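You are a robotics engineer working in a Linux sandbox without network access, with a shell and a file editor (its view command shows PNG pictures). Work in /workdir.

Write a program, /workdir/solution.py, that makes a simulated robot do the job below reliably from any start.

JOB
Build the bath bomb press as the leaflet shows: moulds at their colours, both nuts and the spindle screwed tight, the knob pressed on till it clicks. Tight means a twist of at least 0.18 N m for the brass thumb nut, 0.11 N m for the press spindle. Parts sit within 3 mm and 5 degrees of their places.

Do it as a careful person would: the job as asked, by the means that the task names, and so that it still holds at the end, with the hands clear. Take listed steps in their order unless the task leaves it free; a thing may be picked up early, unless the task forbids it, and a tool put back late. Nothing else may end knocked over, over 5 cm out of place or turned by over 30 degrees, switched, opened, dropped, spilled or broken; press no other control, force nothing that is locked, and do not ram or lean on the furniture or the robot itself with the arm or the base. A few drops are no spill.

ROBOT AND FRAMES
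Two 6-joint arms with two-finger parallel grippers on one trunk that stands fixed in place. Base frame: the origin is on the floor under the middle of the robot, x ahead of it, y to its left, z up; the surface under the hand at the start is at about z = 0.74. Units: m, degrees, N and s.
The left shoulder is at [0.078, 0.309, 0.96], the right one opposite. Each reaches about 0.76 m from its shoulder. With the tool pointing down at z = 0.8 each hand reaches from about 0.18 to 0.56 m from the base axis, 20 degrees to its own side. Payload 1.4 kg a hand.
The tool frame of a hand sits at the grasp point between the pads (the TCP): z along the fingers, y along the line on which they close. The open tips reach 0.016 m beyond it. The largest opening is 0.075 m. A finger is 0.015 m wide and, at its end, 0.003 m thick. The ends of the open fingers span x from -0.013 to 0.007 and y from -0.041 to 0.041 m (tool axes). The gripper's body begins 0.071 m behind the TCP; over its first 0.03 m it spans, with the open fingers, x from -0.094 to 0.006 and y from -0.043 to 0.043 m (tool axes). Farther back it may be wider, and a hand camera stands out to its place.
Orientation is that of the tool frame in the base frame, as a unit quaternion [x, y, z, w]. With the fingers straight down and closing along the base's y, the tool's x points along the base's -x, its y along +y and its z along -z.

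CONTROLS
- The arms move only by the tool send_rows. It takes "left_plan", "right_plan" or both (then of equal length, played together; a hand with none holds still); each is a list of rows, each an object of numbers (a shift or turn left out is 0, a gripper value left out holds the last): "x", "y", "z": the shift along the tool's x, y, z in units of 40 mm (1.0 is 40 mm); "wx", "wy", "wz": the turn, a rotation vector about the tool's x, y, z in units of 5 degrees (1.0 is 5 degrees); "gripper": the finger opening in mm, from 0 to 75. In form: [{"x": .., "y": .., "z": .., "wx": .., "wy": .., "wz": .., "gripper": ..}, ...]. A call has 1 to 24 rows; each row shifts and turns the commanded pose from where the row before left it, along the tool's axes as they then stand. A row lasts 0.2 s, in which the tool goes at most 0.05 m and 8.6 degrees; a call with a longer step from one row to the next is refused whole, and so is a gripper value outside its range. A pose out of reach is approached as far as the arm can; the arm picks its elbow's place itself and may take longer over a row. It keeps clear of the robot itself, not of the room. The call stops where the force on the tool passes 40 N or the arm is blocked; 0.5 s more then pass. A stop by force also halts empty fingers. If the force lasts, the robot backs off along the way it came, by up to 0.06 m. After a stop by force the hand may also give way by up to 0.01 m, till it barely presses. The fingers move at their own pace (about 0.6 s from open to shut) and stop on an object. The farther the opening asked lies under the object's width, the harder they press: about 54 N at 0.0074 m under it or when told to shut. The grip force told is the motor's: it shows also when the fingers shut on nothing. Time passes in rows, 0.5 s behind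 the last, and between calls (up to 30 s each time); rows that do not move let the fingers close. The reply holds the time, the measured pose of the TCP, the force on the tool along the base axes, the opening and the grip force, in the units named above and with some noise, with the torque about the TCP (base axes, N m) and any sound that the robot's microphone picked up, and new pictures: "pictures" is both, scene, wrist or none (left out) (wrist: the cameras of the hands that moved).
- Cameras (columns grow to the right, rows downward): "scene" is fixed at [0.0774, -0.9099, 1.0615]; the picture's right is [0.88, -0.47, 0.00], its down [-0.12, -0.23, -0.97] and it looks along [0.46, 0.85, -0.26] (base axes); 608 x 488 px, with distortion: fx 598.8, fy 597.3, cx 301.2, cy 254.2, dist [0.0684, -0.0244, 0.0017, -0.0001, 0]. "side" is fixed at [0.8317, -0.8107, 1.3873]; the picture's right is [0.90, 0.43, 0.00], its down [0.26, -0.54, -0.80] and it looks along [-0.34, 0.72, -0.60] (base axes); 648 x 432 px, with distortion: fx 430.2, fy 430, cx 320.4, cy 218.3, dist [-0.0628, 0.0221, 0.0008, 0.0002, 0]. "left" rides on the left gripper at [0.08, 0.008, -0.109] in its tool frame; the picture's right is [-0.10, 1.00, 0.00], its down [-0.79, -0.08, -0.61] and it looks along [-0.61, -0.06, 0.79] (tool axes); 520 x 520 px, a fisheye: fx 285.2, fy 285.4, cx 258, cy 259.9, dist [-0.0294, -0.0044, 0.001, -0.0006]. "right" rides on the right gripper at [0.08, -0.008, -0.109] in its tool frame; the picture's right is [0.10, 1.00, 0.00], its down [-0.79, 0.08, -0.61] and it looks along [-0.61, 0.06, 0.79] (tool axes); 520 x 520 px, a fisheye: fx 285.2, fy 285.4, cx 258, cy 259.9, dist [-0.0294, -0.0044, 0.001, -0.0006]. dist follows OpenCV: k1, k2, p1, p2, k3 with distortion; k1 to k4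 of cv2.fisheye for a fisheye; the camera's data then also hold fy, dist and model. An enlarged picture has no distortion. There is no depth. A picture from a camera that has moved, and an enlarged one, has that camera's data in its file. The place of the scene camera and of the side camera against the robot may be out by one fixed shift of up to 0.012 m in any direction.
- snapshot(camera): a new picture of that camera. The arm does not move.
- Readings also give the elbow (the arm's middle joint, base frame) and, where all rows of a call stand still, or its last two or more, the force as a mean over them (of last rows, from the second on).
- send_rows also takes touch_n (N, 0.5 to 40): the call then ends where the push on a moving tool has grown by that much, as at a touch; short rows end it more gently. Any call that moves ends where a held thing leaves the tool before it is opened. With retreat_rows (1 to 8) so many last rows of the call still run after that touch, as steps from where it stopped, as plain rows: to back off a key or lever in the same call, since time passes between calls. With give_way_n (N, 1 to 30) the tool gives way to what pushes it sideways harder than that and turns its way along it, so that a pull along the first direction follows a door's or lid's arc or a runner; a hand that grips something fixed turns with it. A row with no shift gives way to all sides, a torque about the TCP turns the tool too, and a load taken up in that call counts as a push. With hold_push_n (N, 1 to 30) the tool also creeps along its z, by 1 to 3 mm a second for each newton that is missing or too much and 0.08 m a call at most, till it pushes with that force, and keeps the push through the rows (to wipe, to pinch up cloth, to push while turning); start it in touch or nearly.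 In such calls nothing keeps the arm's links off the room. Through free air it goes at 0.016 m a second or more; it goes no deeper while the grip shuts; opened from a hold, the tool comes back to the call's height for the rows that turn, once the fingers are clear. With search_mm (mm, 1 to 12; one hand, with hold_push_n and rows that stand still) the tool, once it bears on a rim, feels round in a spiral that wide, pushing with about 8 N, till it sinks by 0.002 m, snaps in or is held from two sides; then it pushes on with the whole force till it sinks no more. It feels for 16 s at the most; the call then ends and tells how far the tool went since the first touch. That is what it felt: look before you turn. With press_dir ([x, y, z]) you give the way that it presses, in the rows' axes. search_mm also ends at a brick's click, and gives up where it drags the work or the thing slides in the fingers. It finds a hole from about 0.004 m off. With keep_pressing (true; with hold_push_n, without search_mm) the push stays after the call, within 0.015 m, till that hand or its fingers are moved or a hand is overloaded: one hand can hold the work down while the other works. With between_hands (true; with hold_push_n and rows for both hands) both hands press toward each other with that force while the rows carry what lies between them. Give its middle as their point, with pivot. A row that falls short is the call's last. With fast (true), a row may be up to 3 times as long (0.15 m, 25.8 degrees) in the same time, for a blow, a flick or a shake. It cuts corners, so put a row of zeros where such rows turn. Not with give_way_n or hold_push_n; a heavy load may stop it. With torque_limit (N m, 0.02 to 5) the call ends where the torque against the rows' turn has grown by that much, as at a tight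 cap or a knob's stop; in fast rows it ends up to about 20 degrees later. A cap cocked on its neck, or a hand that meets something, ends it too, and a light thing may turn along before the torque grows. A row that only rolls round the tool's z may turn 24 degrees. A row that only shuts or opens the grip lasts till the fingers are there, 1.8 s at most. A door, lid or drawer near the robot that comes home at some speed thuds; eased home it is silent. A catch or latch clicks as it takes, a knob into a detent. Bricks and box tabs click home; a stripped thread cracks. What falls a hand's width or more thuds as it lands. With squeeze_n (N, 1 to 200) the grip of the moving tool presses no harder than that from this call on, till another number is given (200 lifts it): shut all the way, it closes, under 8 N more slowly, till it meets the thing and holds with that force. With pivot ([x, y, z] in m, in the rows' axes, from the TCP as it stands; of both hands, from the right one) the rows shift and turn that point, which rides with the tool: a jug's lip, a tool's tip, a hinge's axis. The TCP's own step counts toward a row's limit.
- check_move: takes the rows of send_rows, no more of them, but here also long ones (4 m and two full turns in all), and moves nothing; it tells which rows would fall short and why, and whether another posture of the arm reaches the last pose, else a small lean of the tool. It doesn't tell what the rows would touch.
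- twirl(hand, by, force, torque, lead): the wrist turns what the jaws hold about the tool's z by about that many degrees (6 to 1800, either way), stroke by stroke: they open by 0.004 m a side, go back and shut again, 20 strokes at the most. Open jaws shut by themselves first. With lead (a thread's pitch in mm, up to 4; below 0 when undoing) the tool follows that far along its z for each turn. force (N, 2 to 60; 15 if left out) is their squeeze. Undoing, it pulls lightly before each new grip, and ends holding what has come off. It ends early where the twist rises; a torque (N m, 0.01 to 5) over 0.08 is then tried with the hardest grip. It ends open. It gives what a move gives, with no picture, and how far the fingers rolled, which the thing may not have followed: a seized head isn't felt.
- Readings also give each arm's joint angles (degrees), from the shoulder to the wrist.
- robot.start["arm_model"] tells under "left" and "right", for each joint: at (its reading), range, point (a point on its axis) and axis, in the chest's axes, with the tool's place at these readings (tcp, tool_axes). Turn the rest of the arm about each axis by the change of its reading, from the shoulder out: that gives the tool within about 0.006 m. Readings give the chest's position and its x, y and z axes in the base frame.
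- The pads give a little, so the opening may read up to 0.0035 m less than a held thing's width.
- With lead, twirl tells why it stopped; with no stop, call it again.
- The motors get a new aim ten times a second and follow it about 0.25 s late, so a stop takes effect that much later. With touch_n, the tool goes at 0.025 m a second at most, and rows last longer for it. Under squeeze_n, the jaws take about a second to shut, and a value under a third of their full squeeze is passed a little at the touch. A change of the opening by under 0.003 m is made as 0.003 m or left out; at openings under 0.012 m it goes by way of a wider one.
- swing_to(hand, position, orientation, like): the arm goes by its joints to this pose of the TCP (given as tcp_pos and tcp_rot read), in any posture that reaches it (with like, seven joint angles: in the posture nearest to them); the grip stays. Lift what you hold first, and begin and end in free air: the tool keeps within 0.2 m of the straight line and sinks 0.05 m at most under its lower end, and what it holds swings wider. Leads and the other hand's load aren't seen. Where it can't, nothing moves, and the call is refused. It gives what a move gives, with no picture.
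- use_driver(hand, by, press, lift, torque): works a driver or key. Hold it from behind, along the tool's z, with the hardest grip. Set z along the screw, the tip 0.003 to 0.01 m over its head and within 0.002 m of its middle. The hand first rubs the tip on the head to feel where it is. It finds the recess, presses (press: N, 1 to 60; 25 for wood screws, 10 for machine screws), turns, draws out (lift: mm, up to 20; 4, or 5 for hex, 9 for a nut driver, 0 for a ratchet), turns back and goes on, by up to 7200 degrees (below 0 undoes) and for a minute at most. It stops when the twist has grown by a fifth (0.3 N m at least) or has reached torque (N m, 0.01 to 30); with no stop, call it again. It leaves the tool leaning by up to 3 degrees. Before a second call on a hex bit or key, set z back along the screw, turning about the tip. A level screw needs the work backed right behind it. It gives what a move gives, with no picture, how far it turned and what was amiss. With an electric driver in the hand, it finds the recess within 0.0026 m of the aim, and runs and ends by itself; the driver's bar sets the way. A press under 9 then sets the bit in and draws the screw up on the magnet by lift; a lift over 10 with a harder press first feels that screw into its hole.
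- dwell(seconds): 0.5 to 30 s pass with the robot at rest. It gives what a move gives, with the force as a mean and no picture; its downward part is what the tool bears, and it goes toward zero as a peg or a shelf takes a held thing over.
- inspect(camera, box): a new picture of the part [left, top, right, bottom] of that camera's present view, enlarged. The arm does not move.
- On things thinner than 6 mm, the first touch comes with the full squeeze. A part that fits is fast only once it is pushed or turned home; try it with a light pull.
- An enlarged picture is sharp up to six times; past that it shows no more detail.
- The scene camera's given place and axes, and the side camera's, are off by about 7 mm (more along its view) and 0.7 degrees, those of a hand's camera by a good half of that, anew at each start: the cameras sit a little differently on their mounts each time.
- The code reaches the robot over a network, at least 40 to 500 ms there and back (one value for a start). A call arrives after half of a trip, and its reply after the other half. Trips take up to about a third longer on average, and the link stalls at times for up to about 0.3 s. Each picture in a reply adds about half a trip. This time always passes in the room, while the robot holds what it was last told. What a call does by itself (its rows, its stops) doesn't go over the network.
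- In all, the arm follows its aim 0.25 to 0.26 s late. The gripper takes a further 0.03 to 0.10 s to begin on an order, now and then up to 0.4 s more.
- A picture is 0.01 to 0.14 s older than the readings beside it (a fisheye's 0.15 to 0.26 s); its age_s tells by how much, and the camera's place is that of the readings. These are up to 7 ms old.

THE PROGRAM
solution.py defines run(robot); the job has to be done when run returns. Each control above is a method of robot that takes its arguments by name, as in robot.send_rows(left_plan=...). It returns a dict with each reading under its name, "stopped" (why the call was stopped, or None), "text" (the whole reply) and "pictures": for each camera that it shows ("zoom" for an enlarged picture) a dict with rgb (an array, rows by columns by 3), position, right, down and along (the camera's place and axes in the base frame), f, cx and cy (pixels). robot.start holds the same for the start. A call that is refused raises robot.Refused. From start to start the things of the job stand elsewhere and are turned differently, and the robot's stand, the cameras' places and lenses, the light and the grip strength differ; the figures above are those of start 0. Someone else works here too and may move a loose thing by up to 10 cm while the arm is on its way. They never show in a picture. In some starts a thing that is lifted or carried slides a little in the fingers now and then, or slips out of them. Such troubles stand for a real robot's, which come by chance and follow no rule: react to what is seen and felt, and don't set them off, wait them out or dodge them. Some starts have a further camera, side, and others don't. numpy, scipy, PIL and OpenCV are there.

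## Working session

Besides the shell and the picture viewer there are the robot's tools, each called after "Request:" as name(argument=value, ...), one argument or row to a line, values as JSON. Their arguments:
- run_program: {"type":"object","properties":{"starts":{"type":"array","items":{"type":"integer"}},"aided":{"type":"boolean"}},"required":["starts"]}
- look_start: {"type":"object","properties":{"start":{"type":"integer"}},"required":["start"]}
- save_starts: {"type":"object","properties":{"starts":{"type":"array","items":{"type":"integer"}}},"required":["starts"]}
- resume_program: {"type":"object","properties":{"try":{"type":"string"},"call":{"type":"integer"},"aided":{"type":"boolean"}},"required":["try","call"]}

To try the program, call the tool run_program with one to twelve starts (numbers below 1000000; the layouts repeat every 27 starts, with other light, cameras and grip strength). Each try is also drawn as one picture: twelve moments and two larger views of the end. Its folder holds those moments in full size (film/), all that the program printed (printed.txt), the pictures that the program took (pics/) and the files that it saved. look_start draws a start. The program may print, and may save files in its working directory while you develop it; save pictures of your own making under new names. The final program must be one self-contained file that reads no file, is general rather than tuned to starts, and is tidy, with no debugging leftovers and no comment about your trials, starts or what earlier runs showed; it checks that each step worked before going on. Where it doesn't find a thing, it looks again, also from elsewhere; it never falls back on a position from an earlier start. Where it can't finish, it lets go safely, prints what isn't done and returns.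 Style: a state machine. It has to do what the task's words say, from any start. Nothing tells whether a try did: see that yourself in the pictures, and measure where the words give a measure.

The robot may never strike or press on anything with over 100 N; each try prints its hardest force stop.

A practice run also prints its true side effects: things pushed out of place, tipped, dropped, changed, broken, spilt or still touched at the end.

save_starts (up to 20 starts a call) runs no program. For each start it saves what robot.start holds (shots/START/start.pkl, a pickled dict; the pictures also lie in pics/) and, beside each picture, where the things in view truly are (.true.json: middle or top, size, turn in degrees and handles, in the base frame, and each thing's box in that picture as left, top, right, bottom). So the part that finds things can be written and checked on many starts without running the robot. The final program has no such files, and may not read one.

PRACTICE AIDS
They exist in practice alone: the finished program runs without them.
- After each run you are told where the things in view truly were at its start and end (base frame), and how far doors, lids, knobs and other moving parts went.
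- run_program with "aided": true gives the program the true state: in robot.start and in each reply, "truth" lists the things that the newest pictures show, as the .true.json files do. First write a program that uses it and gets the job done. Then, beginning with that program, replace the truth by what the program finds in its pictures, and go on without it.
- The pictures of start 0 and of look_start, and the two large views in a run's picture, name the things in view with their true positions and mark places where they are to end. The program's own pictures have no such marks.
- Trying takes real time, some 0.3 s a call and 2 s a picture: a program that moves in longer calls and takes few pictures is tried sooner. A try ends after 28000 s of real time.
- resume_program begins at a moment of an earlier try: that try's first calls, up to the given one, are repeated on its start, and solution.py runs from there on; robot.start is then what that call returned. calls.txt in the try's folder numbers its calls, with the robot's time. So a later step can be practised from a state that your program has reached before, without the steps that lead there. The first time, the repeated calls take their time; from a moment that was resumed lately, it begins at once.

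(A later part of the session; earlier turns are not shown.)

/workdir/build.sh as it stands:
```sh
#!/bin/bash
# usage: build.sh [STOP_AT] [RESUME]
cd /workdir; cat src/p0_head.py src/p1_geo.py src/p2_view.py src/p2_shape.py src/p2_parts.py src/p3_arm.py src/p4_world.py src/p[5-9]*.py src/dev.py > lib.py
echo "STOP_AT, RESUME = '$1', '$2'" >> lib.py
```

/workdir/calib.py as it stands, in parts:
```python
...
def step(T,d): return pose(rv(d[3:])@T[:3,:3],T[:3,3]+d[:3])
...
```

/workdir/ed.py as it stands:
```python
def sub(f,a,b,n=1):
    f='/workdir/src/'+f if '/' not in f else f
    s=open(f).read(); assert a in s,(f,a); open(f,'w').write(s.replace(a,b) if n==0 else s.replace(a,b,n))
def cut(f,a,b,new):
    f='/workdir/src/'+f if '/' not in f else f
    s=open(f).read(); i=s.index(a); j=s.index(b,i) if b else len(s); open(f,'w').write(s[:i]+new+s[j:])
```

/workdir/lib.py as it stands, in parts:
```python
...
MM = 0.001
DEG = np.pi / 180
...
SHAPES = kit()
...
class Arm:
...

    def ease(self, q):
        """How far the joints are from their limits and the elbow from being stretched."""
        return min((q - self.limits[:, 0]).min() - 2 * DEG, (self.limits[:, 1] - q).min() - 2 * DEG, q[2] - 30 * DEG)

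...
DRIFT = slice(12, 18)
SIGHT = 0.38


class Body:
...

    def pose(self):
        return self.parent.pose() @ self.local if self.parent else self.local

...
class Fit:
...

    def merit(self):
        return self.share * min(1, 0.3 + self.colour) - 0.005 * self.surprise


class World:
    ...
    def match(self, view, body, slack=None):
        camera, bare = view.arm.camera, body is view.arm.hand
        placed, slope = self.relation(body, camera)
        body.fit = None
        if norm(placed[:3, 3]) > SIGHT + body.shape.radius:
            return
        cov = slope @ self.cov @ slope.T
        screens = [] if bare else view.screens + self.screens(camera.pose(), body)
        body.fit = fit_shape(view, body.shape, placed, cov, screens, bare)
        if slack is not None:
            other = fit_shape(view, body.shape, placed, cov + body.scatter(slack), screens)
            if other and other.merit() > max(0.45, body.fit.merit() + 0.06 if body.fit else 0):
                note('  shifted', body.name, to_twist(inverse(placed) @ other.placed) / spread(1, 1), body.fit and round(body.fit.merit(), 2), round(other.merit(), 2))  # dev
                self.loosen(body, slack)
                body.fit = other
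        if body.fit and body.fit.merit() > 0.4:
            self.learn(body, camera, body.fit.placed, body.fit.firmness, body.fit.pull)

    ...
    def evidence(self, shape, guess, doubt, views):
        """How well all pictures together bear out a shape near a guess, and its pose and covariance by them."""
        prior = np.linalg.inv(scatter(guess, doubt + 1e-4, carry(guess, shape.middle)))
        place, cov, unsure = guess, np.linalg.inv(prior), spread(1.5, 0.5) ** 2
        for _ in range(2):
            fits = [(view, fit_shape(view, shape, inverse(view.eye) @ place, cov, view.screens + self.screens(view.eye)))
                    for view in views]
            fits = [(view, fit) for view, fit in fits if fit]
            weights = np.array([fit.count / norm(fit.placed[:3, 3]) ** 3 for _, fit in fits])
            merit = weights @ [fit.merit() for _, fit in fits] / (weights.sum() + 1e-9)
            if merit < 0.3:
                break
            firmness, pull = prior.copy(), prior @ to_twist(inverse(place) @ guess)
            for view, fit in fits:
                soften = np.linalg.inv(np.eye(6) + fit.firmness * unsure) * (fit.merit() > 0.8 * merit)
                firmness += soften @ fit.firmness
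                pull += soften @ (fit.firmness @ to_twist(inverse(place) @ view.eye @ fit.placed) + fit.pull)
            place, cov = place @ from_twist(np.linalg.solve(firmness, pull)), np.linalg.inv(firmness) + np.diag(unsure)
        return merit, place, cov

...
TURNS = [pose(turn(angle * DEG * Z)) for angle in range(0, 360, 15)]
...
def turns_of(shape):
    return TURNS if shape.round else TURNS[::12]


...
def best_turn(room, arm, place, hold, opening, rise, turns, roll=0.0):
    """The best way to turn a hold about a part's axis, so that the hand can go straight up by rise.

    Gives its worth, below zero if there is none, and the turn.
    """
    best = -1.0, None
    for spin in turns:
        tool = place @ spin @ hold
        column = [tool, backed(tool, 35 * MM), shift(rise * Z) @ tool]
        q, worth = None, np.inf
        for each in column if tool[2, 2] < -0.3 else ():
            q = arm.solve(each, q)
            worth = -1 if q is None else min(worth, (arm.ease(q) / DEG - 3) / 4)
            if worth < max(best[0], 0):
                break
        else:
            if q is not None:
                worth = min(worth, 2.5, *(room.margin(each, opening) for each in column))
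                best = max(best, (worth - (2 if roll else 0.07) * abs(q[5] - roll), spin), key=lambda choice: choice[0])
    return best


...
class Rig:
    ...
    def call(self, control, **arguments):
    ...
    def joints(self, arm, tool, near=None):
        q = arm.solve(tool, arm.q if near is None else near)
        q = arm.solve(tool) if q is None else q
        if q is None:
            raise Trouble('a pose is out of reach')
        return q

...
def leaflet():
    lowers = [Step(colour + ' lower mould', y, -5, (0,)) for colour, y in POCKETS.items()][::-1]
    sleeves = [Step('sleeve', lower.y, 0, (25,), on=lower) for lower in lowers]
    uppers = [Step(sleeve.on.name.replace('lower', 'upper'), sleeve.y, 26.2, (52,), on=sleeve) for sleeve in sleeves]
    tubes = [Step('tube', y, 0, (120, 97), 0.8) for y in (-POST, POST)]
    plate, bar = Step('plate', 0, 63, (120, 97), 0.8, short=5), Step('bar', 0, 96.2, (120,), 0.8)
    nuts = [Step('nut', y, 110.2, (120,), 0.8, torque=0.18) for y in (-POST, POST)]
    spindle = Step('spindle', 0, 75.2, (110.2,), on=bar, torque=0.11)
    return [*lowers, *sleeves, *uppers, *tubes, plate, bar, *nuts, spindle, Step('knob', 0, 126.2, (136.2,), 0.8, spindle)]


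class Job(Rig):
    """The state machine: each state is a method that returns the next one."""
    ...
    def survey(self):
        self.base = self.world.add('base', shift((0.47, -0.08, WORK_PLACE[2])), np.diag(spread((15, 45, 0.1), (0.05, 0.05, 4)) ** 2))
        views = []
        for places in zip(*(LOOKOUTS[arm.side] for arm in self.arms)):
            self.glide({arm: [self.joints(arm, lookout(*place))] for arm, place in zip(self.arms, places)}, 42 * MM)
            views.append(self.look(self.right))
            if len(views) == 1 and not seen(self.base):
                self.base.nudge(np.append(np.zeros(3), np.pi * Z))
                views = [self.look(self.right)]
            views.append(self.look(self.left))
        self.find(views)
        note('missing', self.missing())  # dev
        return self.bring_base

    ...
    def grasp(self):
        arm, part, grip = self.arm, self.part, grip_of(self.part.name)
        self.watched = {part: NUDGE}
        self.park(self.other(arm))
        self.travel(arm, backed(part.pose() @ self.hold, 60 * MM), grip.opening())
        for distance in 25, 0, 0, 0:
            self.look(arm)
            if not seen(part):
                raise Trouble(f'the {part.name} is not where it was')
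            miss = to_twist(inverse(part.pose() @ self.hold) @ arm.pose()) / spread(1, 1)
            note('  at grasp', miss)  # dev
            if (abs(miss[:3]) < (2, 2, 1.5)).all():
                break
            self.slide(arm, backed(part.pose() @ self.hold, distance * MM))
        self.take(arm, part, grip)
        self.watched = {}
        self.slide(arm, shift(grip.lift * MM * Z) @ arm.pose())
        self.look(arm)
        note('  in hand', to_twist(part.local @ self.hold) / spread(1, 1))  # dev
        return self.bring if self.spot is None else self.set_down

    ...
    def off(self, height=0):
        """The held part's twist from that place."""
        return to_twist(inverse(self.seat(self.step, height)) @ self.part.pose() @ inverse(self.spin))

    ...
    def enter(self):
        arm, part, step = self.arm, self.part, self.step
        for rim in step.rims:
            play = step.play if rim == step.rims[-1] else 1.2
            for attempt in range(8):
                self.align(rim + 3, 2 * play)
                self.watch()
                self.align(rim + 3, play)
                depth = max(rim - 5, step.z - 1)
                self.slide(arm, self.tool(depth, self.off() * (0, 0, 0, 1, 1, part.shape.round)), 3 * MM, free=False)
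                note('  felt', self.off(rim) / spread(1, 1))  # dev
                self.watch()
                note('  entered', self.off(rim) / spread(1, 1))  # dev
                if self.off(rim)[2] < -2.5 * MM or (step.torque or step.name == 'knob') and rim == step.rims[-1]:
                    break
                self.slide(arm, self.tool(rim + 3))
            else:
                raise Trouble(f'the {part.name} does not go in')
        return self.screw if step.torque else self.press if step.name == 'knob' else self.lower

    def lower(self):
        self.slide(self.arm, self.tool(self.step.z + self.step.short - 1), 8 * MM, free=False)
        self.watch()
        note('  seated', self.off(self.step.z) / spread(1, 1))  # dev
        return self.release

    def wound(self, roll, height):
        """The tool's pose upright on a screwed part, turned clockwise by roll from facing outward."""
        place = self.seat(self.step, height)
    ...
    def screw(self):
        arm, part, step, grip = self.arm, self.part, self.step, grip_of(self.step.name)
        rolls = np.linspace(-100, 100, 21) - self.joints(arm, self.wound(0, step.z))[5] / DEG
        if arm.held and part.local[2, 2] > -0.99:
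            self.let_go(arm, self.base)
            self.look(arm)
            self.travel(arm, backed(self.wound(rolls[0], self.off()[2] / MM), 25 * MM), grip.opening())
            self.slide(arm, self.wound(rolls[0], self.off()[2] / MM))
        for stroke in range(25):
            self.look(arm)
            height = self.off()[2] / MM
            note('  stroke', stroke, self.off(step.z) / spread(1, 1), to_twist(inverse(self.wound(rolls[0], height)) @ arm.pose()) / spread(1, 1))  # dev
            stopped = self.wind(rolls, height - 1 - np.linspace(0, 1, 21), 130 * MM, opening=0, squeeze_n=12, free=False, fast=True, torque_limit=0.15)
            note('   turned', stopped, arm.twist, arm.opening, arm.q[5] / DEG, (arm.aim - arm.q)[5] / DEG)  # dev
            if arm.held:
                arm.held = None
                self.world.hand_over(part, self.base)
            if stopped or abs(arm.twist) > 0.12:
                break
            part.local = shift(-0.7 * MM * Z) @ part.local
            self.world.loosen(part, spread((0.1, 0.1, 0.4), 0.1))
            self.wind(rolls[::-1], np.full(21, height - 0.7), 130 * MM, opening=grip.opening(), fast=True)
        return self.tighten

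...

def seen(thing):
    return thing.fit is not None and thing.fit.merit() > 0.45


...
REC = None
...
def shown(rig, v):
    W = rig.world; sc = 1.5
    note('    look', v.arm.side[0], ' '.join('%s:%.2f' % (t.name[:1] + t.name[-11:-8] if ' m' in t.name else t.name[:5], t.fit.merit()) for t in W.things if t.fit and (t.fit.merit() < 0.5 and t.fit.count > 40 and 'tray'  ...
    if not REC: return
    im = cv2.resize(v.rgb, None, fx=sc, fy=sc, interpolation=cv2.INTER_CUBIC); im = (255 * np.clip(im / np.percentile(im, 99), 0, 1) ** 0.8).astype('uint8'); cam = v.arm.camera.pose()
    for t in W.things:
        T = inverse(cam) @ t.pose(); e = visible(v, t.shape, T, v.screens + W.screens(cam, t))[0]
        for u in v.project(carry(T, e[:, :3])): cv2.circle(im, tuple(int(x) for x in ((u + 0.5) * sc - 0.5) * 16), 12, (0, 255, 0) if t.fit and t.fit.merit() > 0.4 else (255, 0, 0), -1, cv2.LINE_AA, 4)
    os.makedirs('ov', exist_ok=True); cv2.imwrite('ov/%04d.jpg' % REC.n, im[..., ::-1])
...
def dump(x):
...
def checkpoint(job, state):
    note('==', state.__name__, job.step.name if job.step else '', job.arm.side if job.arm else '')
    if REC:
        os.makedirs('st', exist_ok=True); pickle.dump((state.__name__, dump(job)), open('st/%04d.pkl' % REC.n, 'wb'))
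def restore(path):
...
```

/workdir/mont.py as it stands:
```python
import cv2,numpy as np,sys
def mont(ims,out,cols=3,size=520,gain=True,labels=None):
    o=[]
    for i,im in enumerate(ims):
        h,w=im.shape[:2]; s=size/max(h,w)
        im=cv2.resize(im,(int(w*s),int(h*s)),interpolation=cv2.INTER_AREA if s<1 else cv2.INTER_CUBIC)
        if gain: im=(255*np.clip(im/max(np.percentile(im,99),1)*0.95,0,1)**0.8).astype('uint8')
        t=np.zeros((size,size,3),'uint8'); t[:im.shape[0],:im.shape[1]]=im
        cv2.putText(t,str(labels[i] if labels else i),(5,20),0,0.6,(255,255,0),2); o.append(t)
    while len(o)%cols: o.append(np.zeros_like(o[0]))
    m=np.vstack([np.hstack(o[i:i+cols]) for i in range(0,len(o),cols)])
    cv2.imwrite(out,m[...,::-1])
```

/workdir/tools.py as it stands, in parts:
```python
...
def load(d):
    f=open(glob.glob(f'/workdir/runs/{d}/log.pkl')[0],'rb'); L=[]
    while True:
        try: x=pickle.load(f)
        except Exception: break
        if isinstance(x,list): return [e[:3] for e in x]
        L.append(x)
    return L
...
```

```bash
cd /workdir; cat > e8.py <<'EOF'
from ed import *
sub('p4_world.py','''    def merit(self):
        return self.share * min(1, 0.3 + self.colour) - 0.005 * self.surprise
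''','''    def merit(self, colourless=0.8):
        """How well the picture bears the pose out; a fit with no colour to it keeps that share."""
        return self.share * min(1, colourless + self.colour) - 0.005 * self.surprise
''')
sub('p4_world.py','other.merit() > max(0.45, body.fit.merit() + 0.06 if body.fit else 0)','other.merit() > max(SURE, body.fit.merit() + 0.08 if body.fit else 0)')
sub('p4_world.py','if body.fit and body.fit.merit() > 0.4:','if body.seen():')
sub('p4_world.py','SIGHT = 0.38\n','SIGHT = 0.38\nSURE = 0.5\n')
sub('p4_world.py','''    def pose(self):
        return self.parent.pose()''','''    def seen(self):
        return self.fit is not None and self.fit.merit() > SURE

    def pose(self):
        return self.parent.pose()''')
sub('p4_world.py','merit = weights @ [fit.merit() for _, fit in fits]','merit = weights @ [fit.merit(0.3) for _, fit in fits]')
sub('p4_world.py','(fit.merit() > 0.8 * merit)','(fit.merit(0.3) > 0.8 * merit)')
sub('p7_job.py','not seen(self.base)','not (self.base.fit and self.base.fit.merit(0.3) > SURE)')
sub('p7_job.py','not seen(part)','not part.seen()')
cut('p7_job.py','\n\ndef seen(thing)',None,'')
sub('dev.py','t.fit and t.fit.merit() > 0.4','t.seen()')
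sub('dev.py',"os.makedirs('st', exist_ok=True); pickle.dump((state.__name__, dump(job)), open('st/%04d.pkl' % REC.n, 'wb'))","os.makedirs('st', exist_ok=True); os.path.exists('st/%04d.pkl' % REC.n) or pickle.dump((state.__name__, dump(job)), open('st/%04d.pkl' % REC.n, 'wb'))")
sub('p7_job.py','0.8, torque=0.18)','0.8, torque=0.18, short=6)')
sub('p7_job.py','on=bar, torque=0.11)','on=bar, torque=0.11, short=11)')
sub('p7_job.py',"if self.off(rim)[2] < -2.5 * MM or (step.torque or step.name == 'knob') and rim == step.rims[-1]:","if self.off(rim)[2] < -2.5 * MM or step.name == 'knob':")
sub('p7_job.py',"return self.screw if step.torque else self.press if step.name == 'knob' else self.lower","return self.press if step.name == 'knob' else self.lower")
sub('p7_job.py',"""  # dev
        return self.release

    def wound""","""  # dev
        return self.screw if self.step.torque else self.release

    def wound""")
sub('p5_plan.py',"return TURNS if shape.round else TURNS[::12]","return TURNS[::4 if shape is SHAPES['knob'] else 1 if shape.round else 12]")
EOF
python e8.py; ./build.sh "" /workdir/runs/015_start0/st/0321.pkl; cp lib.py solution.py; cat >> solution.py <<'EOF'
SKIP=('mould','sleeve')
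_rs=restore
def restore(p):
    j,_=_rs(p)
    for s,n in zip(j.steps,leaflet()): s.short=n.short; s.staged=0
    return j,j.choose
_b=Job.bring
def bring(self):
    r=_b(self)
    if self.step.name in('spindle','knob'): self.call('inspect',camera=self.arm.side,box=[170,170,350,350])
    return r
Job.bring=bring
_r=Job.release
def release(self):
    r=_r(self)
    if self.step.name in('spindle','knob'): self.call('inspect',camera=self.arm.side,box=[170,170,350,350])
    return r
Job.release=release
EOF
```

```text
(no output)
```

Request:
resume_program(
  try="015_start0",
  call=321,
)

```text
start 0: the program ran to its end; ended at 627 s after 58 calls; force stops 0; side effects: press nut is still touched; picture: runs/017_start0/film.png
truly, at the start (base frame, m): press base middle [0.469, -0.068, 0.81], turned -90.0 degrees; pink lower mould middle [0.444, 0.207, 0.759], turned -95.0 degrees; mould sleeve middle [0.701, 0.364, 0.766], turned 21.0 degrees; pink upper mould middle [0.535, 0.283, 0.762], turned -95.0 degrees; yellow lower mould middle [0.459, 0.374, 0.759], turned -95.0 degrees; mould sleeve middle [0.619, 0.275, 0.77], turned -95.0 degrees; yellow upper mould middle [0.527, 0.199, 0.762], turned -95.0 degrees; teal lower mould middle [0.451, 0.29, 0.759], turned -95.0 degrees; mould sleeve middle [0.611, 0.192, 0.77], turned -95.0 degrees; teal upper mould middle [0.542, 0.367, 0.762], turned -95.0 degrees; wide press plate middle [0.59, -0.07, 0.761], turned -90.0 degrees; red head bar middle [0.657, -0.07, 0.763], turned -90.0 degrees; stop tube middle [0.56, -0.3, 0.775], turned -90.0 degrees; stop tube middle [0.454, -0.524, 0.771], turned 98.0 degrees; brass thumb nut middle [0.48, -0.295, 0.751], turned -90.0 degrees; brass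 thumb nut middle [0.509, -0.35, 0.751], turned -150.0 degrees
truly, at the end (base frame, m): press base middle [0.297, 0.009, 0.81], turned -87.0 degrees; pink lower mould middle [0.444, 0.207, 0.759], turned -95.0 degrees; mould sleeve middle [0.701, 0.364, 0.766], turned 21.0 degrees; pink upper mould middle [0.535, 0.283, 0.762], turned -95.0 degrees; yellow lower mould middle [0.459, 0.374, 0.759], turned -95.0 degrees; mould sleeve middle [0.619, 0.275, 0.77], turned -95.0 degrees; yellow upper mould middle [0.527, 0.199, 0.762], turned -95.0 degrees; teal lower mould middle [0.451, 0.29, 0.759], turned -95.0 degrees; mould sleeve middle [0.611, 0.192, 0.77], turned -95.0 degrees; teal upper mould middle [0.542, 0.367, 0.762], turned -95.0 degrees; wide press plate middle [0.303, 0.008, 0.828], turned -88.0 degrees; red head bar middle [0.303, 0.01, 0.862], turned -87.0 degrees; stop tube middle [0.309, -0.128, 0.791], turned -58.0 degrees; stop tube middle [0.296, 0.146, 0.791], turned -156.0 degrees; brass thumb nut middle [0.309, -0.128, 0.877], turned 19.0 degrees; brass thumb nut middle [0.296, 0.146, 0.884], turned -163.0 degrees
line 1213, in line
    way.append(self.joints(arm, start @ from_twist(share * move), way[-1]))
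               ~~~~~~~~~~~^^^^^^^^^^^^^^^^^^^^^^^^^^^^^^^^^^^^^^^^^^^^^^^^
  File "solution.py", line 1200, in joints
    raise Trouble('a pose is out of reach')
<run_path>.Trouble: a pose is out of reach
```

```bash
cd /workdir; grep -v "route\|align\|at grasp" runs/017_start0/notes.txt | cut -c1-150
```

```text
 321    0 == choose nut right
 321    0     right 0.0 1.85 -1.0
 321    0     right 0.1 1.56 -1
 321    0     right 0.2 1.3 -1
 321    0     right 0.3 1.08 -1
 321    0     right 0.4 0.92 -1
 321    0     right 0.48 0.84 -1
 321    0   stage right left [400.   0. 740.]
 321    0 == grasp nut right
 323  542     look r nut:0.75
 325  545     look r nut:0.77
 327  548   shifted nut [-0.19  0.44 -0.09  0.05  0.07  0.  ] 0.62 0.7
 327  548     look r nut:0.70
 329  549     look r nut:0.74
 331  552   took nut 27.8
 333  554     look r nut:0.85
 333  554   in hand [0.11 0.01 0.87 0.01 0.52 0.05]
 333  554 == set_down nut right
 335  560     look r nut:0.93
 337  564   set down [ 0.42 -0.95 -0.18 -0.2  -0.11  0.18]
 340  567     look r 
 340  567 == choose nut right
 340  567     left 0.0 1.53 2.29
 340  567 == grasp nut left
 343  576     look l nut:0.89
 345  579     look l nut:0.82
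 347  581     look l nut:0.82
 348  583   took nut 27.8
 350  585     look l nut:0.83
 350  585   in hand [-0.97 -0.02 -0.45 -0.04  0.66  0.18]
 350  585 == bring nut left
 352  590   shifted base [ 1.87  1.52  0.67 -0.15 -0.13  0.04] 0.57 0.69
 352  590     look l base:0.69 nut:0.85
 352  590 == enter nut left
 354  592     look l base:0.61 nut:0.91
 359  600   felt [-0.1   0.26 -3.71  0.16 -0.13  0.2 ]
 360  600   shifted nut [-0.59 -0.26 -0.03  0.16 -1.17  0.01] 0.59 0.88
 360  600     look l base:0.61 nut:0.88
 360  600   entered [-0.34 -0.62 -3.61  0.77 -1.15  0.16]
 360  600 == lower nut left
 362  602     look l base:0.61 nut:0.86
 362  602   seated [-0.43 -0.85  5.99  0.19 -0.77 -0.06]
 362  602 == screw nut left
 363  602     look l base:0.64 nut:0.90
 363  602   stroke 0 [-0.48 -0.87  5.87  0.31 -0.98 -0.08] [  -1.03   -0.47    0.12   -2.55   -0.35 -161.93]
 364  605   stopped: stopped in row 4 (left hand): the torque grew by the amount asked; the commanded pose is now the measured one
 364  605    turned stopped in row 4 (left hand): the torque grew by the amount asked; the commanded pose is now the measured one 0.07 0.0288 -85.6165
 364  605 == tighten nut left
 366  607    twist 2 0.02 -87.73096179962309 0.08999763454392315
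 367  608    twist 4 0.02 -89.48771640426394 -0.1559930577346736
 368  610    twist 6 0.02 -91.3482617756228 -0.30873096560134805
 369  612    twist 8 0.03 -93.6321620100155 -0.04881698774690145
 370  613    twist 10 0.05 -95.41081499358913 -0.30499291423943875
 371  615    twist 12 0.05 -97.4419079576303 -0.3196992161497568
 372  616    twist 14 0.07 -99.57295744925024 -0.24553403931723794
 373  618    twist 16 0.03 -101.77727042157721 -0.1092910429367517
 374  619    twist 18 0.05 -103.48185014361847 -0.4840523888736859
 375  621    twist 20 0.01 -105.56603002627897 -0.49055379043682423
 376  622    twist 22 0.01 -108.11395649928912 -0.044700491964401075
 377  624    twist 24 0.04 -110.53310760715739 0.2609524818511031
 378  625    twist 26 0.04 -111.79495858687713 -0.6021329383620461
 379  627    twist 28 0.04 -114.80495257162816 0.2714939892939859
 379  627 Traceback (most recent call last):
  File "solution.py", line 1688, in run
    state = state()
  File "solution.py", line 1591, in tighten
    self.slide(arm, start @ pose(turn(angle * DEG * Z)), free=False)
    ~~~~~~~~~~^^^^^^^^^^^^^^^^^^^^^^^^^^^^^^^^^^^^^^^^^^^^^^^^^^^^^^
  File "solution.py", line 1217, in slide
    self.glide({arm: self.line(arm, tool)}, pace, free=free)
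                     ~~~~~~~~~^^^^^^^^^^^
  File "solution.py", line 1213, in line
    way.append(self.joints(arm, start @ from_twist(share * move), way[-1]))
               ~~~~~~~~~~~^^^^^^^^^^^^^^^^^^^^^^^^^^^^^^^^^^^^^^^^^^^^^^^^
  File "solution.py", line 1200, in joints
    raise Trouble('a pose is out of reach')
<run_path>.Trouble: a pose is out of reach
```

```bash
cd /workdir; cat > e8.py <<'EOF'
from ed import *
sub('p3_arm.py','''    def ease(self, q):''','''    def roll(self, q):
        """The last joint's angle, counted the way that screws go in."""
        return q[5] * np.sign(self.axes[5] @ self.rest_tool[:3, 2])

    def ease(self, q):''')
sub('p5_plan.py','abs(q[5] - roll)','abs(arm.roll(q) - roll)')
sub('p7_job.py','self.joints(arm, self.wound(0, step.z))[5] / DEG','arm.roll(self.joints(arm, self.wound(0, step.z))) / DEG')
EOF
python e8.py; tail -17 solution.py > /tmp/hooks.txt; sed -i '/^_rs=restore/,/return j,j.choose/d' /tmp/hooks.txt; cat /tmp/hooks.txt; ./build.sh "" /workdir/runs/017_start0/st/0350.pkl; cp lib.py solution.py; (echo "SKIP=('mould','sleeve')"; sed -n '/^_b=/,$p' /tmp/hooks.txt) > hooks.txt; cat hooks.txt >> solution.py; python -c "import solution"
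```

```text
_b=Job.bring
def bring(self):
    r=_b(self)
    if self.step.name in('spindle','knob'): self.call('inspect',camera=self.arm.side,box=[170,170,350,350])
    return r
Job.bring=bring
_r=Job.release
def release(self):
    r=_r(self)
    if self.step.name in('spindle','knob'): self.call('inspect',camera=self.arm.side,box=[170,170,350,350])
    return r
Job.release=release
```

Request:
resume_program(
  try="017_start0",
  call=350,
)

```text
start 0: the program ran to its end; ended at 875 s after 130 calls; force stops 0; side effects: none; picture: runs/018_start0/film.png
truly, at the start (base frame, m): press base middle [0.469, -0.068, 0.81], turned -90.0 degrees; pink lower mould middle [0.444, 0.207, 0.759], turned -95.0 degrees; mould sleeve middle [0.701, 0.364, 0.766], turned 21.0 degrees; pink upper mould middle [0.535, 0.283, 0.762], turned -95.0 degrees; yellow lower mould middle [0.459, 0.374, 0.759], turned -95.0 degrees; mould sleeve middle [0.619, 0.275, 0.77], turned -95.0 degrees; yellow upper mould middle [0.527, 0.199, 0.762], turned -95.0 degrees; teal lower mould middle [0.451, 0.29, 0.759], turned -95.0 degrees; mould sleeve middle [0.611, 0.192, 0.77], turned -95.0 degrees; teal upper mould middle [0.542, 0.367, 0.762], turned -95.0 degrees; wide press plate middle [0.59, -0.07, 0.761], turned -90.0 degrees; red head bar middle [0.657, -0.07, 0.763], turned -90.0 degrees; stop tube middle [0.56, -0.3, 0.775], turned -90.0 degrees; stop tube middle [0.454, -0.524, 0.771], turned 98.0 degrees; brass thumb nut middle [0.48, -0.295, 0.751], turned -90.0 degrees; brass thumb nut middle [0.509, -0.35, 0.751], turned -150.0 degrees
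truly, at the end (base frame, m): press base middle [0.297, 0.008, 0.81], turned -88.0 degrees; pink lower mould middle [0.444, 0.207, 0.759], turned -95.0 degrees; mould sleeve middle [0.701, 0.364, 0.766], turned 21.0 degrees; pink upper mould middle [0.535, 0.283, 0.762], turned -95.0 degrees; yellow lower mould middle [0.459, 0.374, 0.759], turned -95.0 degrees; mould sleeve middle [0.619, 0.275, 0.77], turned -95.0 degrees; yellow upper mould middle [0.527, 0.199, 0.762], turned -95.0 degrees; teal lower mould middle [0.451, 0.29, 0.759], turned -95.0 degrees; mould sleeve middle [0.611, 0.192, 0.77], turned -95.0 degrees; teal upper mould middle [0.542, 0.367, 0.762], turned -95.0 degrees; wide press plate middle [0.303, 0.008, 0.828], turned -87.0 degrees; red head bar middle [0.303, 0.009, 0.862], turned -88.0 degrees; stop tube middle [0.309, -0.128, 0.791], turned -59.0 degrees; stop tube middle [0.297, 0.145, 0.791], turned -156.0 degrees; brass thumb nut middle [0.309, -0.129, 0.877], turned 19.0 degrees; brass thumb nut middle [0.297, 0.145, 0.877], turned 49.0 degrees
Traceback (most recent call last):
  File "solution.py", line 1692, in run
    state = state()
  File "solution.py", line 1457, in grasp
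    raise Trouble(f'the {part.name} is not where it was')
<run_path>.Trouble: the knob is not where it was
```

```bash
cd /workdir; grep -v "route\|align\|at grasp\|look" runs/018_start0/notes.txt | cut -c1-150
```

```text
 350    0 == bring nut left
 353  593 == enter nut left
 356  598   felt [-0.02  0.75 -3.93 -0.08  0.17 -0.11]
 357  598   entered [ 0.16  0.58 -3.89 -0.19  0.09 -0.16]
 357  598 == lower nut left
 359  600   seated [-0.05  0.47  6.05 -0.21 -0.03 -0.28]
 359  600 == screw nut left
 360  600   stroke 0 [ 0.04  0.43  6.07 -0.31 -0.03 -0.27] [  0.76  -0.04   0.3   -0.1   -1.14 -11.25]
 361  606    turned None 0.07 0.0285 -91.75177442124502 -0.44076789985727843
 363  609   stroke 1 [  0.64   0.57   5.39  -1.1   -1.91 148.87] [-0.42 -1.78 -1.27  0.13  0.03 -0.18]
 364  614    turned None 0.02 0.0288 -91.79539721012488 -0.4778919565408817
 366  618   shifted base [-1.56 -1.23 -0.   -0.13 -0.18 -0.14] 0.67 0.83
 366  618   stroke 2 [  0.68   0.62   4.96  -1.12  -1.75 148.87] [ 0.38  1.3  -0.73  0.17 -0.1   0.24]
 367  623    turned None 0.06 0.0288 -91.80393595998142 -0.35192239816079923
 369  626   stroke 3 [  0.62   0.63   4.66  -1.04  -1.53 148.89] [-0.54 -1.4   0.63  0.16  0.    0.02]
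 370  631    turned None 0.06 0.0285 -91.89916433743906 -0.14535624477595815
 372  635   stroke 4 [  0.57   0.63   4.03  -1.01  -1.37 148.89] [ 0.   -0.36  0.29 -0.27 -0.08  0.14]
 373  641    turned None 0.03 0.0291 -91.45218908957887 -0.5037140260860934
 375  644   stroke 5 [  0.5    0.57   3.01  -1.01  -1.17 148.89] [-0.75  1.25 -0.36  0.22 -0.25 -0.45]
 376  651    turned None 0.0 0.0282 -91.89930608891119 -0.48443058838066355
 378  654   stroke 6 [  0.46   0.57   2.42  -1.01  -1.02 148.9 ] [ 1.   -1.45 -0.63 -0.25  0.22  0.32]
 379  659    turned None 0.02 0.0288 -91.97778761039592 -0.15359127841179204
 381  662   stroke 7 [  0.46   0.54   1.76  -1.    -0.87 148.9 ] [ 1.01  0.2   0.79 -0.22 -0.06 -0.  ]
 382  668    turned None 0.01 0.0288 -91.71235695710558 -0.6493069012787179
 384  672   stroke 8 [  0.45   0.53   1.23  -0.96  -0.66 148.9 ] [-1.21 -0.27 -0.55  0.21 -0.03 -0.02]
 385  677    turned None 0.02 0.0282 -92.05021339265542 -0.11842090645906837
 387  681   stroke 9 [  0.46   0.54   0.93  -0.93  -0.53 148.9 ] [-0.36  1.85  1.58 -0.06  0.11  0.11]
 388  686    turned None 0.03 0.0288 -91.54020468699483 -0.38384229417168075
 390  689   stroke 10 [  0.44   0.54   0.16  -0.94  -0.41 148.9 ] [-0.13 -1.06 -0.91  0.04 -0.05 -0.1 ]
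 391  695   stopped: stopped in row 12 (left hand): the torque grew by the amount asked; the commanded pose is now the measured one
 391  695    turned stopped in row 12 (left hand): the torque grew by the amount asked; the commanded pose is now the measured one -0.06 0.0282 -90.74
 391  695 == tighten nut left
 393  698    twist 2 0.12 -92.0581596975753 -0.8804398602460894
 394  699    twist 4 0.21 -93.65401669114078 -1.315175097458416
 395  701    twist 6 0.16 -95.51846651943663 -1.492222084639589
 396  702    twist 8 0.2 -97.31308432566078 -1.750115665888462
 397  704    twist 10 0.25 -98.93645419224701 -2.190377173684003
 398  706    twist 12 0.25 -101.1059814413879 -2.095691976202782
 399  707    twist 14 0.32 -102.96137307571291 -2.3264279253241695
 400  709    twist 16 0.29 -104.4381899384596 -2.947082065676707
 401  710    twist 18 0.4 -106.23957422181978 -3.2545519817919586
 402  712 == release nut left
 405  715   shifted base [ 1.5   1.17  0.62 -0.18 -0.19 -0.37] 0.61 0.71
 405  715   left [  0.04  -0.44  -0.22  -1.91  -0.23 148.87]
 405  715 == choose nut left
 405  715     right 0.3 2.49 2.46
 405  715 == grasp spindle right
 409  726   shifted spindle [ 1.47 -0.13  0.12  0.03  0.08  0.02] 0.61 0.71
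 414  732   took spindle 26.6
 416  734   in hand [-1.18 -0.04 -0.01 -0.38  1.52 -0.32]
 416  734 == bring spindle right
 420  742 == enter spindle right
 428  753   felt [-0.29  0.62 -4.8   0.02  0.17 -0.18]
 429  753   entered [ 0.44  0.32 -4.82 -0.17  0.12 -0.23]
 429  753 == lower spindle right
 431  756   shifted base [ 0.48 -1.34  0.11  0.36 -0.04 -0.12] 0.78 0.86
 431  756   seated [-0.27  2.28  9.43 -0.07 -0.17  0.26]
 431  756 == screw spindle right
 437  765   stroke 0 [ 0.24  2.53  8.59 -0.63 -0.9   0.26] [-1.93 -0.31  1.37 -0.14 -0.33 -0.03]
 438  770    turned None 0.04 0.0269 93.54892306065177 0.29806555822620207
 440  773   stroke 1 [ 0.47  1.49  8.32 -0.71 -0.92  0.26] [ 0.99 -0.12  0.74 -0.01 -0.03  0.03]
 441  779    turned None 0.07 0.0272 93.26723178419864 0.7077518138568014
 443  783   stroke 2 [ 0.52  1.25  7.31 -0.7  -1.05  0.27] [-0.97 -0.22 -0.47  0.18  0.08 -0.11]
 444  788    turned None 0.06 0.0272 93.37475580355893 0.5332427078209435
 446  792   stroke 3 [ 0.47  1.16  6.2  -0.76 -1.07  0.27] [ 0.29  0.36 -0.46 -0.22  0.16  0.22]
 447  797    turned None 0.02 0.0272 92.69483414711456 0.9718078603412482
 449  800   stroke 4 [ 0.38  1.1   5.04 -0.72 -1.09  0.26] [ 0.54  0.28 -0.04  0.19 -0.24 -0.38]
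 450  806    turned None 0.0 0.0272 93.19830545744172 1.0420798753809741
 452  809   stroke 5 [ 0.34  0.98  3.94 -0.74 -1.13  0.27] [ 0.71  0.53 -1.08  0.14  0.12  0.13]
 453  814    turned None -0.02 0.0275 93.04714186260475 1.1267378837872857
 455  817   stroke 6 [ 0.31  1.01  2.87 -0.72 -1.16  0.27] [-0.47 -1.49 -0.2  -0.35 -0.2   0.15]
 456  822    turned None 0.03 0.0275 93.5177358993037 0.5002498676806209
 458  826   stroke 7 [ 0.35  0.99  1.71 -0.69 -1.21  0.27] [ 0.32  0.2  -0.66  0.29  0.11 -0.08]
 459  831    turned None -0.01 0.0272 93.33806863636342 0.7652907241394712
 461  835   stroke 8 [ 0.28  0.96  0.96 -0.69 -1.26  0.27] [-0.27 -0.15  1.02 -0.05 -0.01 -0.09]
 462  840    turned None 0.05 0.0272 93.31839517344352 0.83231027113885
 464  844   stroke 9 [ 0.31  0.98 -0.01 -0.76 -1.27  0.26] [ 0.72 -0.13 -1.43  0.01 -0.01  0.22]
 465  848    turned None 0.04 0.0272 93.05298799061269 0.9948884014951616
 467  852   stroke 10 [ 0.34  0.95 -0.98 -0.76 -1.28  0.26] [-0.59  0.99 -1.29 -0.07 -0.01  0.  ]
 468  857   stopped: stopped in row 11 (right hand): the torque grew by the amount asked; the commanded pose is now the measured one
 468  857    turned stopped in row 11 (right hand): the torque grew by the amount asked; the commanded pose is now the measured one -0.12 0.0272 77.72
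 468  857 == tighten spindle right
 470  860    twist 2 0.25 77.9982996257568 1.8898395202599918
 471  861    twist 4 0.48 78.71626133931181 3.135579471024966
 472  863 == release spindle right
 475  866   left [ 0.38  1.08 -0.85  1.04 -0.11  0.18]
 476  866 == choose spindle right
 476  866     right 0.0 2.19 2.34
 476  866 == grasp knob right
 480  875 Traceback (most recent call last):
  File "solution.py", line 1692, in run
    state = state()
  File "solution.py", line 1457, in grasp
    raise Trouble(f'the {part.name} is not where it was')
<run_path>.Trouble: the knob is not where it was
```

```bash
cd /workdir; tail -12 runs/018_start0/notes.txt | head -6; cat > t19.py <<'EOF'
from tools import *
L=load('018_start0'); ims=[]
for i,(n,k,r) in enumerate(L):
    if n=='inspect': ims.append(r['pictures']['zoom']['rgb'])
for k in (431,480): ims.append(cv2.imread('runs/018_start0/ov/%04d.jpg'%k)[...,::-1])
mont(ims,'v/a.png',2,700)
EOF
python t19.py
```

```text
 476  866 == grasp knob right
 476  866   route right 0.94 0.0
 478  872     look r knob:0.50
 478  872   at grasp [ -4.91   2.26 -60.18  -0.12  -0.41   0.02]
 480  875     look r knob:0.47
 480  875 Traceback (most recent call last):
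```

View /workdir/v/a.png

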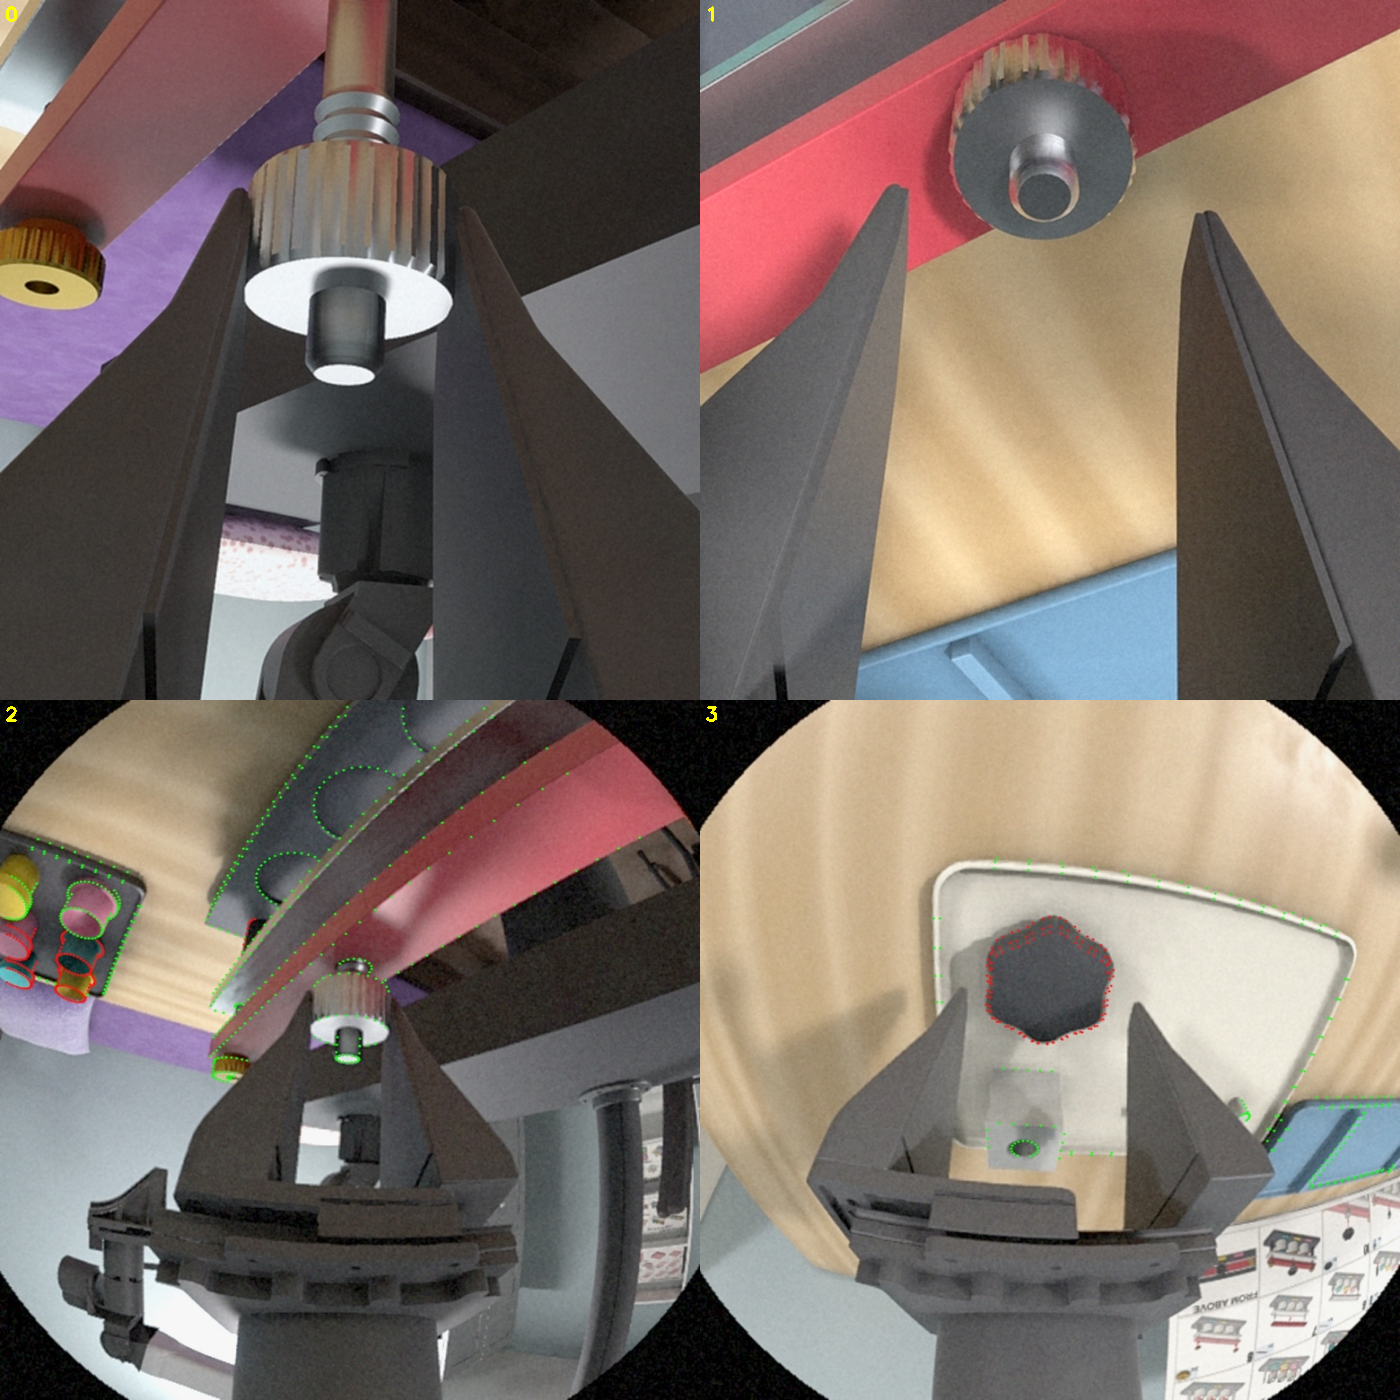

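```bash
cd /workdir; cat > t19.py <<'EOF'
from tools import *
import lib
ims=[]
def crop(run,i,cx,cy,r=60,off=0):
    L=load(run); p=list(L[i-off][2]['pictures'].values())[0]['rgb']; c=p[cy-r:cy+r,cx-r:cx+r].astype(float)
    c=(255*np.clip(c/np.percentile(c,90),0,1)**0.6).astype('uint8'); ims.append(cv2.resize(c,(600,600),interpolation=cv2.INTER_CUBIC))
crop('018_start0',480,262,208,off=350); crop('016_start0',333,105,200,off=321)
L=load('018_start0')
for i,(n,k,r) in enumerate(L):
    if n=='snapshot' and 55<i<68: ims.append(r['pictures'][k['camera']]['rgb'])
mont(ims[:6],'v/a.png',3,600,gain=False)
EOF
python t19.py; ls pics start0/pics old | head -30
```

```text
old:
armfit.py
armfit2.py
armfit3.py
c0.txt
c13.txt
cam.py
e1.py
e2.py
e3.py
e4.py
e5.py
fing.py
t1.py

pics:

start0/pics:
000_left.json
000_left.png
000_right.json
000_right.png
000_scene.json
000_scene.png
000_side.json
000_side.png
```

View /workdir/v/a.png

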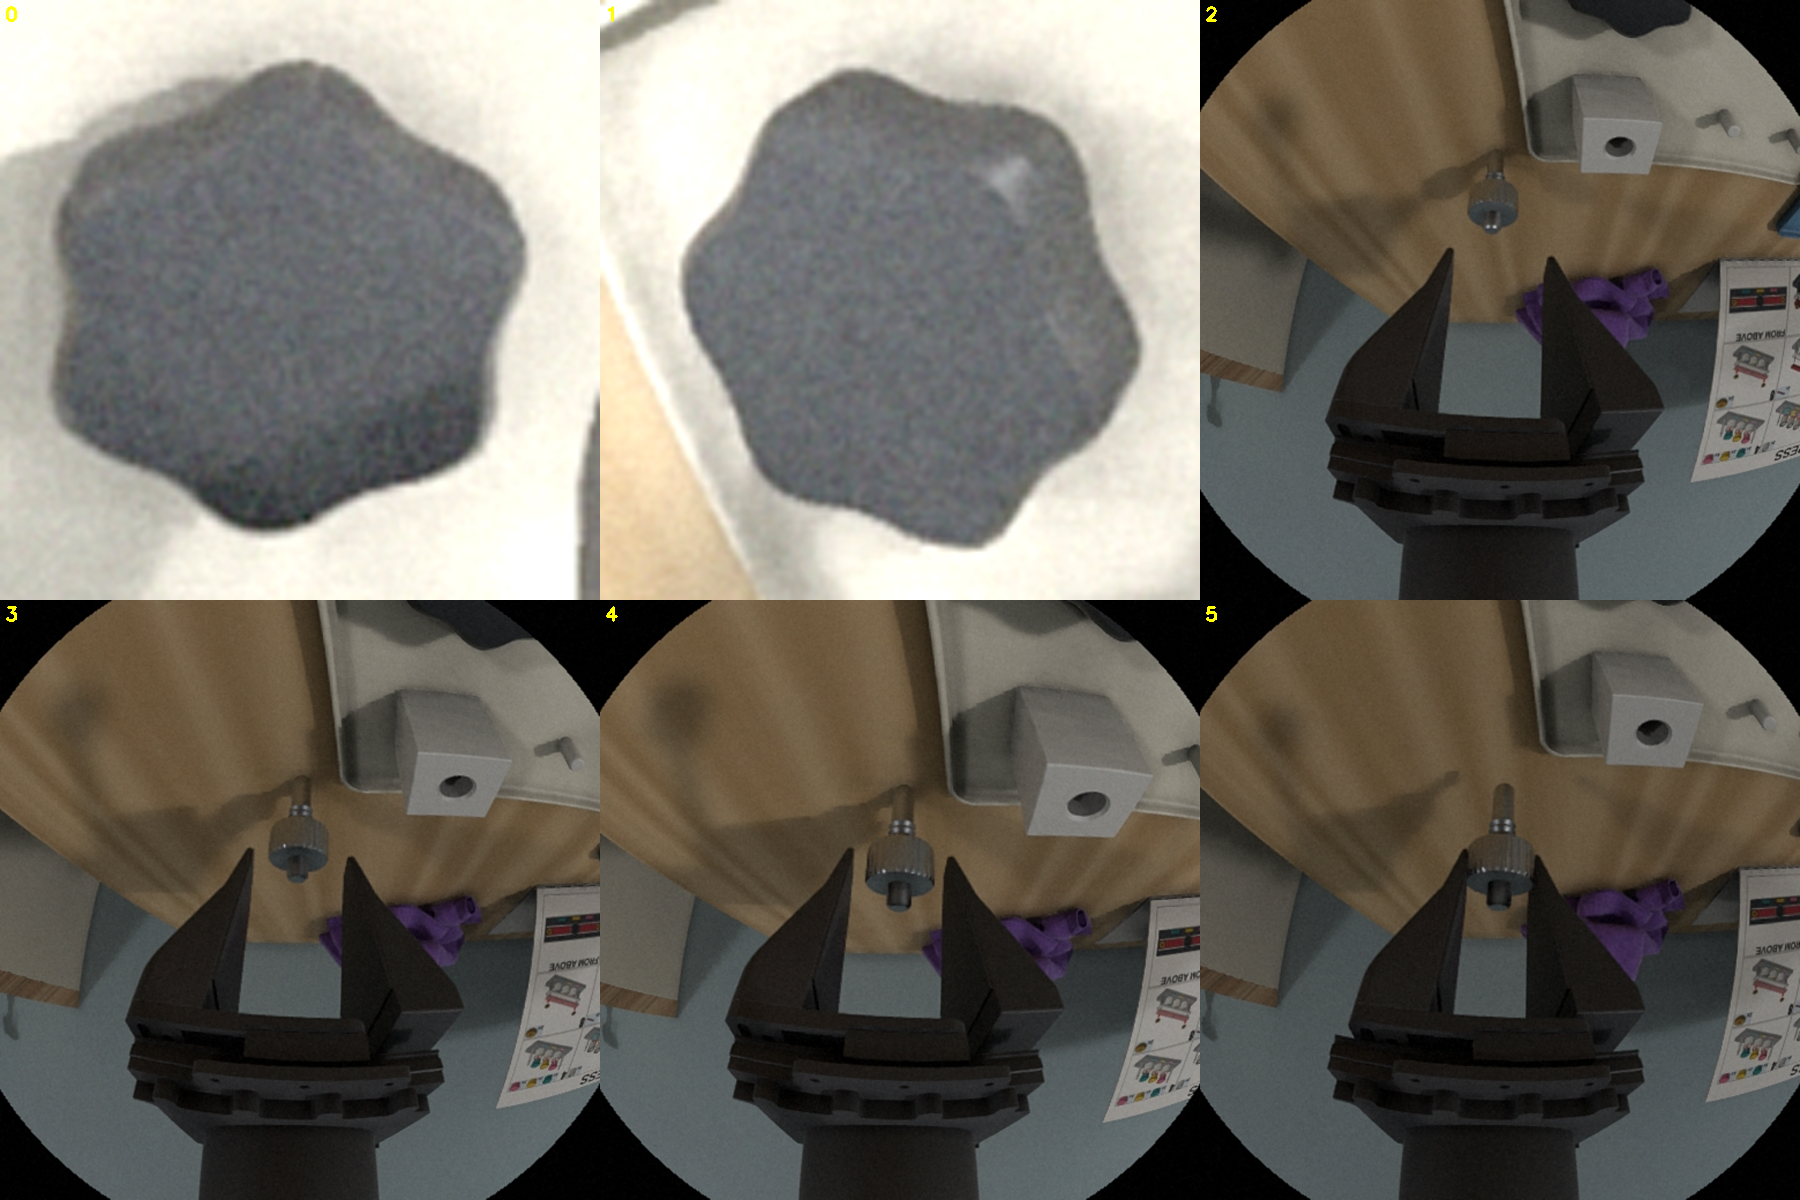

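```bash
cd /workdir; cat dims.py | head -70
```

```text
from lib import *
from tools import *
def fitdims(D,names,items,build,reaches=(3,2,1.5,1,0.7,0.7),psig=spread((2,2,0.1),(0,0,5))+1e-6):
    """items: [kind,pose,views]; reach in mm"""
    D=dict(D); D0=dict(D); P0=[it[1] for it in items]
    for reach in reaches:
        n=len(names); N=n+6*len(items); H=np.zeros((N,N)); b=np.zeros(N); S=build(D); Sd=[build({**D,k:D[k]+0.002}) for k in names]; R=[]
        for j,(k,T,views) in enumerate(items):
            idx=np.r_[:n,n+6*j:n+6*j+6]
            for v in views:
                Zp=inverse(v.eye)@T; eye=inverse(Zp)[:3,3]; E=S[k].outline(eye); vis=visible(v,S[k],Zp,v.screens+getattr(v,'others',{}).get(j,[]))[0]
                ok=(abs(E[:,None,:3]-vis[None,:,:3]).sum(2)<1e-9).any(1)
                if ok.sum()<10: continue
                px,nr,G=v.trace(Zp,E[ok]); sc=v.focal[0]/norm(Zp[:3,3])*MM; rp=max(1.5,reach*sc); off,st=v.nearest_edges(px,nr,rp)
                W=np.minimum(st/0.4,1)*(st>0.08)/(1+(off/(0.35*rp))**2)/(0.5**2+(0.15*sc)**2); J=np.zeros((len(px),n+6)); J[:,n:]=G
                for a,s in enumerate(Sd):
                    E2=s[k].outline(eye)
                    if len(E2)==len(E): J[:,a]=((v.project(carry(Zp,E2[ok,:3]))-px)*nr).sum(1)/0.002
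                H[np.ix_(idx,idx)]+=J.T@(J*W[:,None]); b[idx]+=J.T@(W*off); R.append(off[st>0.08]/sc)
            q=idx[n:]; H[q,q]+=1/psig**2; b[q]-=to_twist(inverse(P0[j])@T)/psig**2
        H[np.arange(n),np.arange(n)]+=0.25; b[:n]-=0.25*np.array([D[k]-D0[k] for k in names]); d=np.linalg.solve(H,b)
        for a,k in enumerate(names): D[k]+=d[a]
        for j,it in enumerate(items): it[1]=it[1]@from_twist(d[n+6*j:n+6*j+6])
    print('med mm %.2f'%np.median(abs(np.concatenate(R))),{k:round(float(D[k]),2) for k in names})
    return D
def show(v,S,T,sc=1):
    im=cv2.resize(v.rgb,None,fx=sc,fy=sc,interpolation=cv2.INTER_CUBIC); Zp=inverse(v.eye)@T
    for u in v.project(carry(Zp,visible(v,S,Zp,v.screens)[0][:,:3])): cv2.circle(im,tuple(int(x) for x in ((u+0.5)*sc-0.5)*16),20,(255,0,0),-1,cv2.LINE_AA,4)
    return im
```

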